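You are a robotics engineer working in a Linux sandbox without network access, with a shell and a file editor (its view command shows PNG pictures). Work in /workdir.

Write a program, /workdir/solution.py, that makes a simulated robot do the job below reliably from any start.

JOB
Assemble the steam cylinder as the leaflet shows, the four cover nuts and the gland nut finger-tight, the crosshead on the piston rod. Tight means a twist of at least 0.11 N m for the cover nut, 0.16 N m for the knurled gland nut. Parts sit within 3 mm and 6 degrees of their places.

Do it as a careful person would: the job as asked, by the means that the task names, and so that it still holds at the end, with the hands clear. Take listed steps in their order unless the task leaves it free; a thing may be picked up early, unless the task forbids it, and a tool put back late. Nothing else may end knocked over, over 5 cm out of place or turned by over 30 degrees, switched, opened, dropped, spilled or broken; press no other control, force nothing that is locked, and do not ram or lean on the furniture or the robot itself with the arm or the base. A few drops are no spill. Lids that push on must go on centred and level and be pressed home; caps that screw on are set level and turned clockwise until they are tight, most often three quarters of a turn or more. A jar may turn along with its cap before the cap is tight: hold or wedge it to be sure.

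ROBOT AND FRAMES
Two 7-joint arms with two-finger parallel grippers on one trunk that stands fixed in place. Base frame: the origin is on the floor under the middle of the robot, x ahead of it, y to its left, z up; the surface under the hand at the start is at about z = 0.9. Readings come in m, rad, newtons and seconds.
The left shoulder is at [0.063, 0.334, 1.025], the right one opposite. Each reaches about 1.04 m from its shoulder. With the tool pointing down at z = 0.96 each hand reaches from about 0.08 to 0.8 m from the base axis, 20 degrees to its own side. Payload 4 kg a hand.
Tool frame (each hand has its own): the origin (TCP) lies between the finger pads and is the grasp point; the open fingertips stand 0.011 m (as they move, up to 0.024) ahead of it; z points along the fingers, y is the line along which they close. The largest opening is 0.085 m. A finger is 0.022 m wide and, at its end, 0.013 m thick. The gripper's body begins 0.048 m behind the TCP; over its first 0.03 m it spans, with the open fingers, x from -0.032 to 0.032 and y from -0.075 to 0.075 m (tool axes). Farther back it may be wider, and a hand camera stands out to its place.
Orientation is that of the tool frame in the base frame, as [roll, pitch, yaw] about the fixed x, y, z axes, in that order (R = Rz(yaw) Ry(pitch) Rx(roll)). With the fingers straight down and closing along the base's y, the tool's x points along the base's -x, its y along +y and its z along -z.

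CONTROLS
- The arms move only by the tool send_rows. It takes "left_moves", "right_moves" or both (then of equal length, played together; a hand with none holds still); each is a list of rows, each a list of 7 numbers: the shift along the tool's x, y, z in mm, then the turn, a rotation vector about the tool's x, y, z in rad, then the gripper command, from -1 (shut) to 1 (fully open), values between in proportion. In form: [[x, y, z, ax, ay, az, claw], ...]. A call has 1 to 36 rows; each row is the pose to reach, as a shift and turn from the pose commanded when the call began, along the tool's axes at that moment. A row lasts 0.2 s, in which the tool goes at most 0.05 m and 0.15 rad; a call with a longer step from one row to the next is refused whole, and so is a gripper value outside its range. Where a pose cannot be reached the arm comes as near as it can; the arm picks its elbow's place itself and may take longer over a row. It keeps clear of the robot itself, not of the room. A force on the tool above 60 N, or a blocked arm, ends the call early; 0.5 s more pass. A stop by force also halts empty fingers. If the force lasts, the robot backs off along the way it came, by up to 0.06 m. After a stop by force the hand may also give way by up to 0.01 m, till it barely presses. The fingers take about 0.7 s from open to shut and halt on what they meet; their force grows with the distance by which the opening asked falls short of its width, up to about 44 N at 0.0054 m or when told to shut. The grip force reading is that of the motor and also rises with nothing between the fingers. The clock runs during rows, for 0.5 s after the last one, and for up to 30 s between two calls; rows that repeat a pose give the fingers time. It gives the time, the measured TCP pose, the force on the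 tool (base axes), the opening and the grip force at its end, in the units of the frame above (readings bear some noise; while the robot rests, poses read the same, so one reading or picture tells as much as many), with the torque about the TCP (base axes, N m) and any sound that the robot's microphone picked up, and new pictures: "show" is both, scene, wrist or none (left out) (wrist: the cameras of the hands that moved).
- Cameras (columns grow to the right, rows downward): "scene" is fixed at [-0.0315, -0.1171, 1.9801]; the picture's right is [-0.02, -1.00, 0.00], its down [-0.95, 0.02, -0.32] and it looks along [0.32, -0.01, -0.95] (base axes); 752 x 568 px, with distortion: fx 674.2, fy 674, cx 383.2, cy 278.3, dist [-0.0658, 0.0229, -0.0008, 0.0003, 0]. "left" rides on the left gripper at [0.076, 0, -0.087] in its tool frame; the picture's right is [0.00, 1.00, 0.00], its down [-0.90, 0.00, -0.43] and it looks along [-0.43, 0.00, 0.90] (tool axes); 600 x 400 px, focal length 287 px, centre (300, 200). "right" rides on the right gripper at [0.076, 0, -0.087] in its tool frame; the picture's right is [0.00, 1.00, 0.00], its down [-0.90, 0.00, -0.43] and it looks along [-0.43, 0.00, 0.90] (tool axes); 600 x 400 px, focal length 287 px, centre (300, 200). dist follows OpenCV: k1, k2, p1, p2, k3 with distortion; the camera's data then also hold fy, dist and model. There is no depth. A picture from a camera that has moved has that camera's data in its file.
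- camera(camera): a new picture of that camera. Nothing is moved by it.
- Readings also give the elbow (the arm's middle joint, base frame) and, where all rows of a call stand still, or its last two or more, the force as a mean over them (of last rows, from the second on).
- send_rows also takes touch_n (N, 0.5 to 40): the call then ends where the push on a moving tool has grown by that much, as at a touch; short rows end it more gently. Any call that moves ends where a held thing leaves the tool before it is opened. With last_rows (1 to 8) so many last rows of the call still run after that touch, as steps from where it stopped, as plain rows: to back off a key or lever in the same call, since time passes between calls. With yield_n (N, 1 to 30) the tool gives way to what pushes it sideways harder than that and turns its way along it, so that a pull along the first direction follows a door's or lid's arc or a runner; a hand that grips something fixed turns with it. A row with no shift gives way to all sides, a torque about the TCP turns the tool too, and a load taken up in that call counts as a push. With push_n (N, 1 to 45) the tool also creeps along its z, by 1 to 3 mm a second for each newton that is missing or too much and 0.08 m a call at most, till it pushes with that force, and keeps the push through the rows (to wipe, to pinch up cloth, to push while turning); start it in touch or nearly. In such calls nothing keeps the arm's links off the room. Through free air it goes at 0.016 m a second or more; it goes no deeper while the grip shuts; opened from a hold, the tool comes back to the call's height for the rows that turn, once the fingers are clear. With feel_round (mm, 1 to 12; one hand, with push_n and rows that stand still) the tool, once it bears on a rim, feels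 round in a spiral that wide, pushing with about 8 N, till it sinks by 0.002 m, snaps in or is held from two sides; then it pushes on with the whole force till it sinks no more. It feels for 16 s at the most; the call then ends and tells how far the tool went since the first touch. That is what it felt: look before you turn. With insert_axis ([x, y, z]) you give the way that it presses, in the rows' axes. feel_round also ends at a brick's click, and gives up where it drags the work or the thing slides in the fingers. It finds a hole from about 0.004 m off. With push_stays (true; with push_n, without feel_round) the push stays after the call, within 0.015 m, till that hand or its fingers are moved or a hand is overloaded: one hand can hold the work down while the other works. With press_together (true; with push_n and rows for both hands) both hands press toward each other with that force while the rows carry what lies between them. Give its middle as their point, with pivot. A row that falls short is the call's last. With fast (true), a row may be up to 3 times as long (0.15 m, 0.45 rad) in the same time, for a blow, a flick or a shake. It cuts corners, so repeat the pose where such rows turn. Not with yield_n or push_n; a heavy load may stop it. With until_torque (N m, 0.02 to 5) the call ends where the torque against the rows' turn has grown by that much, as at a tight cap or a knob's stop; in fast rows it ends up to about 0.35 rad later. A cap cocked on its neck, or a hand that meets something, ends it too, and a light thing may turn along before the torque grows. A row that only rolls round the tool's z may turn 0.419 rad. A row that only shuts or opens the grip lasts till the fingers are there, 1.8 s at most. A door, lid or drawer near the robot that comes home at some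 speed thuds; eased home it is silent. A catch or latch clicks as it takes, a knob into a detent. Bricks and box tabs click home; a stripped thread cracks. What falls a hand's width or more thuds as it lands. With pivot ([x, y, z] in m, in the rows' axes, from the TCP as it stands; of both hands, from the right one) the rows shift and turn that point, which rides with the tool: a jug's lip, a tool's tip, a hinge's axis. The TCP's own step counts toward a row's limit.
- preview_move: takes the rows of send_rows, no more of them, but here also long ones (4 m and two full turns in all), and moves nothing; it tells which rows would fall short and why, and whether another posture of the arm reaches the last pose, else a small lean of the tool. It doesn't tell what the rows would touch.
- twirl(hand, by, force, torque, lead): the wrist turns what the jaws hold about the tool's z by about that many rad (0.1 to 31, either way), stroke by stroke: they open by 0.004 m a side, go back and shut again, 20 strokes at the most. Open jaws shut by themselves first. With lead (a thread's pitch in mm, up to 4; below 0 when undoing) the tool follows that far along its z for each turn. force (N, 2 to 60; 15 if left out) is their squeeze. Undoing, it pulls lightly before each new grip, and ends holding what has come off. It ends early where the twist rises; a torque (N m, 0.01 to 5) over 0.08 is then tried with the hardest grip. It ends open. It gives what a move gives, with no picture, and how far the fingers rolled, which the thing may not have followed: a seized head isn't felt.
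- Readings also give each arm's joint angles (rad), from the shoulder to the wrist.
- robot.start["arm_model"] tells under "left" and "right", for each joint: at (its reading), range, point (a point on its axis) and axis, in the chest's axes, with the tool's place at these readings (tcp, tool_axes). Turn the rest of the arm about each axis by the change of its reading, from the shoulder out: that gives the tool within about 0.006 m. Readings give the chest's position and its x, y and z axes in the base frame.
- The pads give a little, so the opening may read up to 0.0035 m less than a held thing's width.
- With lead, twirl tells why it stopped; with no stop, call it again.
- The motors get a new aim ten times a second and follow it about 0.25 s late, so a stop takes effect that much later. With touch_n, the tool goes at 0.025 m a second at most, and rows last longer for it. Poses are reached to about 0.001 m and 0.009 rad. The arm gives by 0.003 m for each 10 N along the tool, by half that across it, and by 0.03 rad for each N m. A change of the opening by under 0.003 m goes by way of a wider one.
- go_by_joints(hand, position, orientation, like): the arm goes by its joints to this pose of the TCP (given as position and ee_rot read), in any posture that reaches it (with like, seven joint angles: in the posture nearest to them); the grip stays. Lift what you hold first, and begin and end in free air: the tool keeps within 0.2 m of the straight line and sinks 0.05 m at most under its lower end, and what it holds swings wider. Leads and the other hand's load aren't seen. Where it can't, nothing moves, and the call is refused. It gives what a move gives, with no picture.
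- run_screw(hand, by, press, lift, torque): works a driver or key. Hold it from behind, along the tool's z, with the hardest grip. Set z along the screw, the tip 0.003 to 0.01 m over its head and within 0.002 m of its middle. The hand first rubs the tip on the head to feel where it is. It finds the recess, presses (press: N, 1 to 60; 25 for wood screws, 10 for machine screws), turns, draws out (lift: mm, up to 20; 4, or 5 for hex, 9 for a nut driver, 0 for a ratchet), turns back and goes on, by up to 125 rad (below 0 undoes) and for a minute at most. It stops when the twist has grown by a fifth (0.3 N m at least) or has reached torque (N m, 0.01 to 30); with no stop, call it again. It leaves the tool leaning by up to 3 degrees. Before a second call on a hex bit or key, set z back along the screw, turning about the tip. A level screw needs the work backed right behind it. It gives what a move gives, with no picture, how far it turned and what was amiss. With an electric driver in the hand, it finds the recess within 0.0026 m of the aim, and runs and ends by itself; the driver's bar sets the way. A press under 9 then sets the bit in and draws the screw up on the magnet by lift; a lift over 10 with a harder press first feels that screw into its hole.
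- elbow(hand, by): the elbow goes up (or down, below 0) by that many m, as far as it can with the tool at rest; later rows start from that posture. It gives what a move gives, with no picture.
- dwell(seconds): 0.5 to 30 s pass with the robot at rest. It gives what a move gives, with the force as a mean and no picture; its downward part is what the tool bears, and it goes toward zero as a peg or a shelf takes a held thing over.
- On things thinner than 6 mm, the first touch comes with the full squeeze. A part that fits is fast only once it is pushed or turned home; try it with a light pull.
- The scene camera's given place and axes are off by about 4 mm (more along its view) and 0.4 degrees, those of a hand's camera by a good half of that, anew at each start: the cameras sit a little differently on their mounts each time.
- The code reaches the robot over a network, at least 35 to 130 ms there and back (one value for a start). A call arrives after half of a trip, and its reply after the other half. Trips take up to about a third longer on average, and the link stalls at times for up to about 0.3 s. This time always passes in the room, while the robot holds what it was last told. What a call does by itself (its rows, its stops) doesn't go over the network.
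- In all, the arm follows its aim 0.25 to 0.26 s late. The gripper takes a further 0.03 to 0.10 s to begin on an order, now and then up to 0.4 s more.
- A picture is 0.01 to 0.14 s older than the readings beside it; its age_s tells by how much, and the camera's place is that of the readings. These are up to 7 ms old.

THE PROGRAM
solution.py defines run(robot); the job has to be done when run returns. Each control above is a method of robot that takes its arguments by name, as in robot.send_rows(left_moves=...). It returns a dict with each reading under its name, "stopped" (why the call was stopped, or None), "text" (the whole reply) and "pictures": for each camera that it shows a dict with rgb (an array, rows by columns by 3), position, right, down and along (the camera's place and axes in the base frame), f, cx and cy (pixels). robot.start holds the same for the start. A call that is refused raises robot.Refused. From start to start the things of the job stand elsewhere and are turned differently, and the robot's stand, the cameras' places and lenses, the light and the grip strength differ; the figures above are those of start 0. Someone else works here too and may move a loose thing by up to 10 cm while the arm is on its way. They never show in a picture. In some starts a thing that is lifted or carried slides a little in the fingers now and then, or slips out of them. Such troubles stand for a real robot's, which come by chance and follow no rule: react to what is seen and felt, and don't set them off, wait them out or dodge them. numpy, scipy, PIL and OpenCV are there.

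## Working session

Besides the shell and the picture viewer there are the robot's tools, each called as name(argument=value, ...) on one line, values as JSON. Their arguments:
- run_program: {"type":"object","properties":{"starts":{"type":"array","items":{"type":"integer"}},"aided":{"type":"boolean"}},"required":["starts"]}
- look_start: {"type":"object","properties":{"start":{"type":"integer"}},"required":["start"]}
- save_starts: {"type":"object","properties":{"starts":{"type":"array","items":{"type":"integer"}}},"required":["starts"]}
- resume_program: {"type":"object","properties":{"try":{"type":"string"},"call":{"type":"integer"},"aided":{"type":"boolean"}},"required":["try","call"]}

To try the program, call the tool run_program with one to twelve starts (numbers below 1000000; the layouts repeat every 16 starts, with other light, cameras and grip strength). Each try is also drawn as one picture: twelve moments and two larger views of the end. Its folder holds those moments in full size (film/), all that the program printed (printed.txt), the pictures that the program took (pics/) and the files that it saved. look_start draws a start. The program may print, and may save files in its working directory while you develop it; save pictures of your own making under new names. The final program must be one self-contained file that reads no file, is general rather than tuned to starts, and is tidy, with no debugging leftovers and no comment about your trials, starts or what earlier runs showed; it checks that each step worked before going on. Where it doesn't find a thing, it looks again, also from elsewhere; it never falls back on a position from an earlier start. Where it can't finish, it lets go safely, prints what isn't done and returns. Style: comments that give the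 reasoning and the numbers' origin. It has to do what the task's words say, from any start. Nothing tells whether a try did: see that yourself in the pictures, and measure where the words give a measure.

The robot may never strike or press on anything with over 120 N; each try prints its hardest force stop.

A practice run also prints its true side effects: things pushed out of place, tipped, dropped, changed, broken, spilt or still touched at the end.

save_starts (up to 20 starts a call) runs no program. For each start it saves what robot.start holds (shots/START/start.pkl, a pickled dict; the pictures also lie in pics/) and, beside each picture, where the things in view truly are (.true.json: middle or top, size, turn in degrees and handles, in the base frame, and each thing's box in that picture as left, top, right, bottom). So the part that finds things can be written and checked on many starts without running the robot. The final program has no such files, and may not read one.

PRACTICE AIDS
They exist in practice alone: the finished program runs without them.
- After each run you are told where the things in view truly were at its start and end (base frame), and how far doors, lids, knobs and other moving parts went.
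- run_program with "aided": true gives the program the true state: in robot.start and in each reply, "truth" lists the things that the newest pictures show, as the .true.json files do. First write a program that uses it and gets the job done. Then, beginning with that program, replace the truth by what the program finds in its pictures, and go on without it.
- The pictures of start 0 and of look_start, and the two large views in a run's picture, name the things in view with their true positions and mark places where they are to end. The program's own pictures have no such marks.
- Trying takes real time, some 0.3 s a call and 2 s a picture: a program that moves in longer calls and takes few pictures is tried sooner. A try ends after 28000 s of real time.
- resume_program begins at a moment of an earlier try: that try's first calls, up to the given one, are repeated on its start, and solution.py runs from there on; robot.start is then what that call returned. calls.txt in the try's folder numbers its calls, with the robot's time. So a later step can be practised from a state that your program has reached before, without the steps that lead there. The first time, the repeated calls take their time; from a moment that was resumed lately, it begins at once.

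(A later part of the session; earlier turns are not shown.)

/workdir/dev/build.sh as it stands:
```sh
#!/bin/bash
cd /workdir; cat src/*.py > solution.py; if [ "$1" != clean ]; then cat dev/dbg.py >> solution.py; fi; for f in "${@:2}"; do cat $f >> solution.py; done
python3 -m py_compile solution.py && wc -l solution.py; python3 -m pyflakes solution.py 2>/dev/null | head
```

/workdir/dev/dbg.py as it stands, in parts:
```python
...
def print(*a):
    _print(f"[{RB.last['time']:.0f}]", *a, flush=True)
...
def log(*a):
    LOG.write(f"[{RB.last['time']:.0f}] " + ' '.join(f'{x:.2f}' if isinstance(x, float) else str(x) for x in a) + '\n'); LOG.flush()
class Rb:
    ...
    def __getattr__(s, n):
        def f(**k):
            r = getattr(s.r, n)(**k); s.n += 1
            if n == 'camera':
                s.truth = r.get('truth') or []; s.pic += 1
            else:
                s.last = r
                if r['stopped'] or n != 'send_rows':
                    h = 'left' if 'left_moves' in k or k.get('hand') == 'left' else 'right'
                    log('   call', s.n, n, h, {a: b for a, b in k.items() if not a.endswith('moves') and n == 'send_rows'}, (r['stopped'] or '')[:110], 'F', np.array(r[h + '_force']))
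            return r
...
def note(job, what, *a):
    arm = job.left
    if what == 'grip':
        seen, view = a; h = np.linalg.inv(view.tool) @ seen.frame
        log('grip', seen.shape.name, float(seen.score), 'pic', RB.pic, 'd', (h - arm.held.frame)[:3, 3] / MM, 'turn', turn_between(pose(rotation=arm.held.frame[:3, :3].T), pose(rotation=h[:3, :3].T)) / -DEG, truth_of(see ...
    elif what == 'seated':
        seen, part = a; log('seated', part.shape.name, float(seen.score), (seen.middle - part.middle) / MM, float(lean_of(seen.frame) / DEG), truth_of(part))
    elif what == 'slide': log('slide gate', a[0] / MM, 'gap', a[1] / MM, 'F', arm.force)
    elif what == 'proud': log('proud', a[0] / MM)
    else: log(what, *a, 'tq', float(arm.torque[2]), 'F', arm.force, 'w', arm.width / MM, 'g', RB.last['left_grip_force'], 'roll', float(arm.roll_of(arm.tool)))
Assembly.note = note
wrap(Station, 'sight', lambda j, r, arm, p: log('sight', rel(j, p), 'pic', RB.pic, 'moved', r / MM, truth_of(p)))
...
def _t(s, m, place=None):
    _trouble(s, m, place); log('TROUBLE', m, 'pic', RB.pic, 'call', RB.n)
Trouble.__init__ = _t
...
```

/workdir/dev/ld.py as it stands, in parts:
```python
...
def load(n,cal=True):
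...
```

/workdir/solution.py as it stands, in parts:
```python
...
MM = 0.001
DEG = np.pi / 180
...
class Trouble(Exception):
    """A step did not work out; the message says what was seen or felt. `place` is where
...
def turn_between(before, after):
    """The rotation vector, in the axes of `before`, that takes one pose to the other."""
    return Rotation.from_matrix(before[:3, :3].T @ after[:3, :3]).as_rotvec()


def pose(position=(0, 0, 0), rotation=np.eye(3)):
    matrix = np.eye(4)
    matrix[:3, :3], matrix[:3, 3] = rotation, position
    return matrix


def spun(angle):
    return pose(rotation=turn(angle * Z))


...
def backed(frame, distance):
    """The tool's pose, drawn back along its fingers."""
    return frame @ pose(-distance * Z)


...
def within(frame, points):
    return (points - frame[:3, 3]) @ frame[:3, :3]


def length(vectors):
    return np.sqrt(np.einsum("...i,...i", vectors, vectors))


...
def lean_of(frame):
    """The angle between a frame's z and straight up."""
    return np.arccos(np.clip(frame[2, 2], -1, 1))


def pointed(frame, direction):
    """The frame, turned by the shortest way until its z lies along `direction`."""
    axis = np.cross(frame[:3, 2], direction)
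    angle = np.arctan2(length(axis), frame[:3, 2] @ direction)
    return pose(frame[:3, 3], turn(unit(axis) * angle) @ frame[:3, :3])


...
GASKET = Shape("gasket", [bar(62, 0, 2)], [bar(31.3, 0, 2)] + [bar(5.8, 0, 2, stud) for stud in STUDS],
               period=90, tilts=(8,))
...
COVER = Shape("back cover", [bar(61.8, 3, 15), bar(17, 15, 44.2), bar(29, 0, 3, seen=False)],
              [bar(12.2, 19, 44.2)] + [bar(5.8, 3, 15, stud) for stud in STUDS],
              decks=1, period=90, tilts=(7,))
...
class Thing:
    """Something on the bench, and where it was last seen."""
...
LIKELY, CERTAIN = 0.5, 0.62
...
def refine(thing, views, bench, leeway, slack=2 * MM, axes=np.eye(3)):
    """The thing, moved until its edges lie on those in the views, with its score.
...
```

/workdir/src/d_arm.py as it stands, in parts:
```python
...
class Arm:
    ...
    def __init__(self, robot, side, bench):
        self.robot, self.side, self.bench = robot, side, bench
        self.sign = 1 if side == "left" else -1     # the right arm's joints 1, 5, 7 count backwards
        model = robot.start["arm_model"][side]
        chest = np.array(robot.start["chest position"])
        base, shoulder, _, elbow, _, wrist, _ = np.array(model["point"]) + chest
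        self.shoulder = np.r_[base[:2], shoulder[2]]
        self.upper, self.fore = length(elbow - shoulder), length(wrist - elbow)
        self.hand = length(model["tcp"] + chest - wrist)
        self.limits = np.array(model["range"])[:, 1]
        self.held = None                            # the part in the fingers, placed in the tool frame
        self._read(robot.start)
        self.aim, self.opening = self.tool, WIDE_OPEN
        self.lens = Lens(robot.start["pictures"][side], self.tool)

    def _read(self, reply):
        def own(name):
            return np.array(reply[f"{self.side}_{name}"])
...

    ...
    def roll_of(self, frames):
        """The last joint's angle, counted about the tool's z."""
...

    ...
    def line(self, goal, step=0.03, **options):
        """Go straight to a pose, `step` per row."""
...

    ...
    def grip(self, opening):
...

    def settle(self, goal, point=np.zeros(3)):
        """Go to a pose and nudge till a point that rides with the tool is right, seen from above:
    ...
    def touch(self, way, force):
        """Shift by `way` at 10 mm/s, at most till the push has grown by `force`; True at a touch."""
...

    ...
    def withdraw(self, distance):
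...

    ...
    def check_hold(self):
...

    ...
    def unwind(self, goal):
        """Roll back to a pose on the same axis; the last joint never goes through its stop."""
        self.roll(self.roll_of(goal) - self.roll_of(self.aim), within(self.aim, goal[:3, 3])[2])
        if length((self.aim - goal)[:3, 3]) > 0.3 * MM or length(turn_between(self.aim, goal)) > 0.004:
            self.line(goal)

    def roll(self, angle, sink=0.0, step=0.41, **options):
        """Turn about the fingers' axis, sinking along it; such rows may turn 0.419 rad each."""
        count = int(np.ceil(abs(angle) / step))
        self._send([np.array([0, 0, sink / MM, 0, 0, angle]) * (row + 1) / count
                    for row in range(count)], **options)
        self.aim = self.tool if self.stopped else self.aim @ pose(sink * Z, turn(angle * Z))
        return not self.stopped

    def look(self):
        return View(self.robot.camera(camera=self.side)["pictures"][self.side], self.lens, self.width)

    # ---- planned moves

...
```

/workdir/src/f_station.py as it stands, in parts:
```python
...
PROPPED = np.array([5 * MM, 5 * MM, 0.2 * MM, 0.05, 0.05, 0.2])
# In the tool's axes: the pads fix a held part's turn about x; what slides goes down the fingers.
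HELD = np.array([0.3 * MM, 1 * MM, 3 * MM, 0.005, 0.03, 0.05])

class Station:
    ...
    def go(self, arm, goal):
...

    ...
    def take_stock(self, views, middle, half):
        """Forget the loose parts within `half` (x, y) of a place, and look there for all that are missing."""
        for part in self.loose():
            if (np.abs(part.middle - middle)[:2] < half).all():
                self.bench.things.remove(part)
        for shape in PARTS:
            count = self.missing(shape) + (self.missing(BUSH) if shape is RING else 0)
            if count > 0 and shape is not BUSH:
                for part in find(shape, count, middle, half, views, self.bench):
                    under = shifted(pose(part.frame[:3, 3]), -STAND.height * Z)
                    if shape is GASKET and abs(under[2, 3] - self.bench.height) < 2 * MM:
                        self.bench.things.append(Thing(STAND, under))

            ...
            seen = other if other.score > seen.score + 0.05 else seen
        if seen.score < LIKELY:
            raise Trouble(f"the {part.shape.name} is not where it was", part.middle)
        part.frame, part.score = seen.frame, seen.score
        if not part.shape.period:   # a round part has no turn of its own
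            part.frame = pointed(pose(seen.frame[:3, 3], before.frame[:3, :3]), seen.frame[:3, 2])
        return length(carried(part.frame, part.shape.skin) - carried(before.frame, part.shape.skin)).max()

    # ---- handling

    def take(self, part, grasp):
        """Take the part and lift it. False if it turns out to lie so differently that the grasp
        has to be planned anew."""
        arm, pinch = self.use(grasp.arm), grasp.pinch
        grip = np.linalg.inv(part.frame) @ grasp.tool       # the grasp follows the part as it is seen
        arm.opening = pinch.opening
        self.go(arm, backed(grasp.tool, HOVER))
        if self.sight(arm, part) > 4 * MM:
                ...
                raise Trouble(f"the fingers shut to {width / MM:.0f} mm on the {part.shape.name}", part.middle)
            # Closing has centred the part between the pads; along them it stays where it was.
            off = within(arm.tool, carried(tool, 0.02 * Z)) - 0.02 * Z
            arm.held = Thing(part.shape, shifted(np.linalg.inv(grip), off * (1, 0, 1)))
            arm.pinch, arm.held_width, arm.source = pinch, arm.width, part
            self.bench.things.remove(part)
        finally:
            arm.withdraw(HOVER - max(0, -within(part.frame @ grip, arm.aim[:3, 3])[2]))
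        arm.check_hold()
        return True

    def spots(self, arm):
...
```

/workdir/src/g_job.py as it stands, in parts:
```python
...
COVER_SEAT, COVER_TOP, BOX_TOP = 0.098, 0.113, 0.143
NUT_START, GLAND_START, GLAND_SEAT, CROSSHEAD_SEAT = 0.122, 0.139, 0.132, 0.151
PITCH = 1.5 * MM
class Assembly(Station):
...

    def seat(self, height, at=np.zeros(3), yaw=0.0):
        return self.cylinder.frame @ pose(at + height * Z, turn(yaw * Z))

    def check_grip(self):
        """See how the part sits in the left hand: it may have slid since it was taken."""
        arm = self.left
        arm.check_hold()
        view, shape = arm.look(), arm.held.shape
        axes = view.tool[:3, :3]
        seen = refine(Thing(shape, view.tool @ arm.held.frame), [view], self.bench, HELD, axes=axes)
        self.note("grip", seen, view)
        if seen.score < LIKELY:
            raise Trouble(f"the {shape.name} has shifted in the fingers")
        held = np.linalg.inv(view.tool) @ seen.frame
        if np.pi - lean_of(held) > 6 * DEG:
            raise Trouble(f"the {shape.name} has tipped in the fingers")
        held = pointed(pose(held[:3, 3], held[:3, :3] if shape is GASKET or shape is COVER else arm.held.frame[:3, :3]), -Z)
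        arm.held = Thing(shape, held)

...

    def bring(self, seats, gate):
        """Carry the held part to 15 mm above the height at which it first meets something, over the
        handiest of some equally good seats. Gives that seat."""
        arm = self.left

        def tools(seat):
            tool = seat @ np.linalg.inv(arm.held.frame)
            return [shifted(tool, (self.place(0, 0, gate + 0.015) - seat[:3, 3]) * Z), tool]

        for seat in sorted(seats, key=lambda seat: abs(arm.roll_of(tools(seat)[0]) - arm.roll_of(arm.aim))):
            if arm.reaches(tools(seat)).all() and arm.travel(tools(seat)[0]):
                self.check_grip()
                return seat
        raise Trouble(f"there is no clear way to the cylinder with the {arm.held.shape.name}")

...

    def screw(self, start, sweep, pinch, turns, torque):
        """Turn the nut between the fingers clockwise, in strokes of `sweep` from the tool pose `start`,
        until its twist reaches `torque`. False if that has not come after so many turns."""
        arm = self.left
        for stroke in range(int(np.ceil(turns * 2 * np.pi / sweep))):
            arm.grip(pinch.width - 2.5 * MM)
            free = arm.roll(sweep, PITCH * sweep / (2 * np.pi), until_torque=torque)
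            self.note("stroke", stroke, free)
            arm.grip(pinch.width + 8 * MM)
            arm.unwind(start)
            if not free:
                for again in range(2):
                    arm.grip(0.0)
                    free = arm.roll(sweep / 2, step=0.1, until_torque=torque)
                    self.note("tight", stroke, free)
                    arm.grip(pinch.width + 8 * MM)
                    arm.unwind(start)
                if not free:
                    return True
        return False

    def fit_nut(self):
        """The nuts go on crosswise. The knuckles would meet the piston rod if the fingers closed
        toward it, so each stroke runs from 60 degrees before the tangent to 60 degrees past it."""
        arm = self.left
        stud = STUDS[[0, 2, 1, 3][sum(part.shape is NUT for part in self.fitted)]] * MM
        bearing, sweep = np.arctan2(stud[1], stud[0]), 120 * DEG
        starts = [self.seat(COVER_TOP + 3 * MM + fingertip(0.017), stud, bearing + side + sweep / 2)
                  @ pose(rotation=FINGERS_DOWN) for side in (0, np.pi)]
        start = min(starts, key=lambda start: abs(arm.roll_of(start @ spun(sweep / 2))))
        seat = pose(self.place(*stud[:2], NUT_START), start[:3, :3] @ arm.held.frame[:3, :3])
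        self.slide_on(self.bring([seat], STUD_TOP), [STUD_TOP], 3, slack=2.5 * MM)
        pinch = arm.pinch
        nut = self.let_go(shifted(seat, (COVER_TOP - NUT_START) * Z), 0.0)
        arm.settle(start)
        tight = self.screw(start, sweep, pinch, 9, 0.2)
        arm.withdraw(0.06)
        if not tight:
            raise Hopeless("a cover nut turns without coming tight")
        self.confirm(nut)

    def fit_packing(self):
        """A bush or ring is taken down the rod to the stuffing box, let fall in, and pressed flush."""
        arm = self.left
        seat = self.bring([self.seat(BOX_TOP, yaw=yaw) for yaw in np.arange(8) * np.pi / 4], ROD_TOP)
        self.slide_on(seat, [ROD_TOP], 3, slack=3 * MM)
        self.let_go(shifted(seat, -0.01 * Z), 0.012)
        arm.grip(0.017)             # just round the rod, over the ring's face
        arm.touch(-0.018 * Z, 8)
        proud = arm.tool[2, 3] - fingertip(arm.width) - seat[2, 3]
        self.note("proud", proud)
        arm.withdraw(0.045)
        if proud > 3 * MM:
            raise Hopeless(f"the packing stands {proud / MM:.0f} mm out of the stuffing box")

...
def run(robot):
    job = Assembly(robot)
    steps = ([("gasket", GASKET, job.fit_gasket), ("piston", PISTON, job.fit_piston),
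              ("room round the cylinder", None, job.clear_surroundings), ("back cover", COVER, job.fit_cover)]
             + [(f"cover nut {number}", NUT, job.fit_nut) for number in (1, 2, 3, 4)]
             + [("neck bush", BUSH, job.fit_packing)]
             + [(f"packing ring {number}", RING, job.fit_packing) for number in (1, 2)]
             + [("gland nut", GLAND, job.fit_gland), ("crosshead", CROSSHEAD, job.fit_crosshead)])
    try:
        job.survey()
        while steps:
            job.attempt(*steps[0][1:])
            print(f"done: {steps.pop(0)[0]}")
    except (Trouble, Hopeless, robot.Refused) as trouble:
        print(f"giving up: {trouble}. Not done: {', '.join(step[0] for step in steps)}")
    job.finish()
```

```bash
cd /workdir; python3 - <<'E'
import re
def sub(f,a,b,n=1):
    s=open(f).read(); assert s.count(a)>=1,(f,a); open(f,'w').write(s.replace(a,b) if n==0 else s.replace(a,b,n))
A='src/d_arm.py'; F='src/f_station.py'; G='src/g_job.py'
sub(A,'''        self.held = None                            # the part in the fingers, placed in the tool frame
''','''        self.held = None                            # the part in the fingers, placed in the tool frame
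        self.pinch = self.held_width = self.source = None       # how it was taken, and from where
''')
sub(A,'''        self.roll(self.roll_of(goal) - self.roll_of(self.aim), within(self.aim, goal[:3, 3])[2])
        if length((self.aim - goal)[:3, 3]) > 0.3 * MM or length(turn_between(self.aim, goal)) > 0.004:
            self.line(goal)

    def roll(self, angle, sink=0.0, step=0.41, **options):
        """Turn about the fingers' axis, sinking along it; such rows may turn 0.419 rad each."""
        count = int(np.ceil(abs(angle) / step))
''','''        self.roll(self.roll_of(goal) - self.roll_of(self.aim), within(self.aim, goal[:3, 3])[2])
        if length((self.aim - goal)[:3, 3]) > 0.3 * MM or length(turn_between(self.aim, goal)) > 0.004:
            self.line(goal)

    def twist(self, readings=3):
        """The torque against a roll to the right, as the mean of readings that scatter by 0.03 N m."""
        total = 0.0
        for _ in range(readings):
            self._read(self.robot.dwell(seconds=0.5))
            total -= self.torque @ self.tool[:3, 2]
        return total / readings

    def roll(self, angle, sink=0.0, **options):
        """Turn about the fingers' axis, sinking along it. A row that hardly shifts may turn 0.419 rad."""
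        count = 1 + int(abs(angle) / (0.41 if abs(sink) < 0.3 * MM * abs(angle) else 0.14))
''')
sub(F,'''# In the tool's axes: the pads fix a held part's turn about x; what slides goes down the fingers.
''','''# In the tool's axes. The pads fix a held part's turn about x. As it is gripped, its depth between
# the fingers is known from what it rests on; what slides later on goes along the fingers.
GRIPPED = np.array([2 * MM, 1 * MM, 0.2 * MM, 0.005, 0.01, 0.05])
''')
sub(F,'''    # ---- handling
''','''    def sight_held(self, arm, leeway):
        """See how the part sits in the hand that is to fit it."""
        view, shape = arm.look(), arm.held.shape
        seen = refine(Thing(shape, view.tool @ arm.held.frame), [view], self.bench, leeway, axes=view.tool[:3, :3])
        self.note("grip", seen, view)
        held = np.linalg.inv(view.tool) @ seen.frame
        if seen.score < LIKELY or np.pi - lean_of(held) > 7 * DEG:
            raise Trouble(f"the {shape.name} has shifted or tipped in the fingers")
        # The turn of a small part is known better from the pads on its faces than from a picture.
        turned = held if shape in (GASKET, COVER) else arm.held.frame
        arm.held = Thing(shape, pointed(pose(held[:3, 3], turned[:3, :3]), -Z))

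    def note(self, *what):
        pass

    # ---- handling
''')
sub(F,'''            self.bench.things.remove(part)
        finally:
''','''            self.bench.things.remove(part)
            if grasp.square:
                self.sight_held(arm, GRIPPED)
        finally:
''')
s=open(G).read()
a=s.index('    def check_grip(self):'); b=s.index('    def bring(')
s=s[:a]+s[b:]
s=s.replace('''                self.check_grip()
                return seat''','''                arm.check_hold()
                self.sight_held(arm, HELD)
                return seat''').replace('''                    self.check_grip()
''','')
a=s.index('    def screw('); b=s.index('    def fit_nut(')
s=s[:a]+'''    def tighten(self, torque):
        """Turn the nut between the open fingers on by small steps, with the hardest grip, till it
        resists with `torque`. False if it still turns freely after 40 degrees."""
        arm = self.left
        idle = arm.twist()
        arm.grip(0.0)
        for step in range(20):
            arm.roll(2 * DEG)
            self.note("tight", step, idle, arm.twist(2) - idle)
            if arm.twist(1) - idle > torque and arm.twist() - idle > torque:
                return True
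        return False

    def screw(self, start, sweep, pinch, turns, torque):
        """Run the nut between the fingers down, in strokes of `sweep` from the tool pose `start`,
        and tighten it. False if it has not come tight after so many turns."""
        arm = self.left
        for stroke in range(int(np.ceil(turns * 2 * np.pi / sweep))):
            arm.grip(pinch.width - 2.5 * MM)        # a light grip, which slips before a thread is harmed
            free = arm.roll(sweep, PITCH * sweep / (2 * np.pi), until_torque=0.15)
            self.note("stroke", stroke, free)
            arm.grip(pinch.width + 8 * MM)
            if not free:                            # go back by whole faces of a hexagon
                arm.unwind(start @ spun((arm.roll_of(arm.aim) - arm.roll_of(start)) % (60 * DEG)))
                tight = self.tighten(torque)
                arm.grip(pinch.width + 8 * MM)
                if tight:
                    return True
            arm.unwind(start)
        return False

'''+s[b:]
s=s.replace('''        tight = self.screw(start, sweep, pinch, 9, 0.2)
''','''        tight = self.screw(start, sweep, pinch, 9, 0.2)
        self.nut_grips.append(arm.aim)
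''').replace('''    def fit_packing(self):''','''    def retighten(self):
        arm = self.left
        for tool in self.nut_grips:
            arm.opening = 0.025
            self.go(arm, backed(tool, 0.04))
            arm.line(backed(tool, 0.018), step=5 * MM)
            arm.settle(backed(tool, 0.018))
            arm.touch(-0.018 * Z, 5)
            self.tighten(0.2)
            arm.grip(0.025)
            arm.withdraw(0.06)

    def fit_packing(self):''').replace('''    def seat(self''','''    nut_grips = []

    def seat(self''').replace('''             + [("neck bush"''','''             + [("second pass", None, job.retighten), ("neck bush"''').replace('0.139, 0.132,','0.139, 0.133,')
open(G,'w').write(s)
D='dev/dbg.py'
sub(D,"Assembly.note = note","Station.note = note")
sub(D,"if r['stopped'] or n != 'send_rows':","""snd = [l for l in r['text'].split('\\n') if 'sound' in l.lower() or 'heard' in l.lower()]
                if snd: log('   SOUND', s.n, snd)
                if r['stopped'] or n not in ('send_rows', 'dwell'):""")
sub(D,"(r['stopped'] or '')[:110], 'F', np.array(r[h + '_force']))","(r['stopped'] or '').replace('stopped in ', '').replace('(left hand): ', '').split(';')[0][:60], 'F', np.array(r[h + '_force']), 'at', np.array(r[h + '_position']) / MM)")
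sub(D,"log('TROUBLE', m, 'pic', RB.pic, 'call', RB.n)","log('TROUBLE', m, 'pic', RB.pic, 'call', RB.n, 'keys', [k for k in RB.last if 'left' not in k and 'right' not in k] if 'slip' in m or 'left the' in m else '')")
sub(D,"else: log(what, *a,","else: log(what, *[round(x, 3) if isinstance(x, float) else x for x in a],")
E
grep -n "def run" -A22 src/g_job.py | head -30; dev/build.sh; python3 -m py_compile solution.py && python3 - <<'E'
import pickle
s=pickle.load(open('/workdir/shots/0/start.pkl','rb')); print(list(s)); print(s['text'][:600])
E
```

```text
251:def run(robot):
252-    job = Assembly(robot)
253-    steps = ([("gasket", GASKET, job.fit_gasket), ("piston", PISTON, job.fit_piston),
254-              ("room round the cylinder", None, job.clear_surroundings), ("back cover", COVER, job.fit_cover)]
255-             + [(f"cover nut {number}", NUT, job.fit_nut) for number in (1, 2, 3, 4)]
256-             + [("second pass", None, job.retighten), ("neck bush", BUSH, job.fit_packing)]
257-             + [(f"packing ring {number}", RING, job.fit_packing) for number in (1, 2)]
258-             + [("gland nut", GLAND, job.fit_gland), ("crosshead", CROSSHEAD, job.fit_crosshead)])
259-    try:
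260-        job.survey()
261-        while steps:
262-            job.attempt(*steps[0][1:])
263-            print(f"done: {steps.pop(0)[0]}")
264-    except (Trouble, Hopeless, robot.Refused) as trouble:
265-        print(f"giving up: {trouble}. Not done: {', '.join(step[0] for step in steps)}")
266-    job.finish()
1810 solution.py
['stopped', 'text', 'time', 'left_position', 'left_ee_rot', 'left_force', 'left_torque', 'left_gripper_width', 'left_grip_force', 'left_joint angles', 'left_elbow', 'right_position', 'right_ee_rot', 'right_force', 'right_torque', 'right_gripper_width', 'right_grip_force', 'right_joint angles', 'right_elbow', 'chest position', 'chest axes', 'pictures', 'arm_model']
time: 0.0
left_position: [0.4594, 0.0234, 1.1736]
left_ee_rot: [-3.142, 0.0, -3.141]
left_force: [0.3, 0.4, -0.4]
left_torque: [0.0, 0.0, 0.03]
left_gripper_width: 0.0855
left_grip_force: 0.1
left_joint angles: [0.614, 0.504, -0.087, 0.78, 0.044, 1.859, 2.464]
left_elbow: [0.2286, 0.2181, 1.3963]
right_position: [0.3491, -0.2992, 1.2051]
right_ee_rot: [3.141, 0.0, -3.141]
right_force: [0.3, 0.1, 0.5]
right_torque: [0.02, -0.02, 0.01]
right_gripper_width: 0.0849
right_grip_force: 0.1
right_joint angles: [1.916, -0.452, 1.101, 1.412, 0.428, 1.915, 2.435]
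right_elbow: [0.1272, -0.4943, 1.4077]
ch
```

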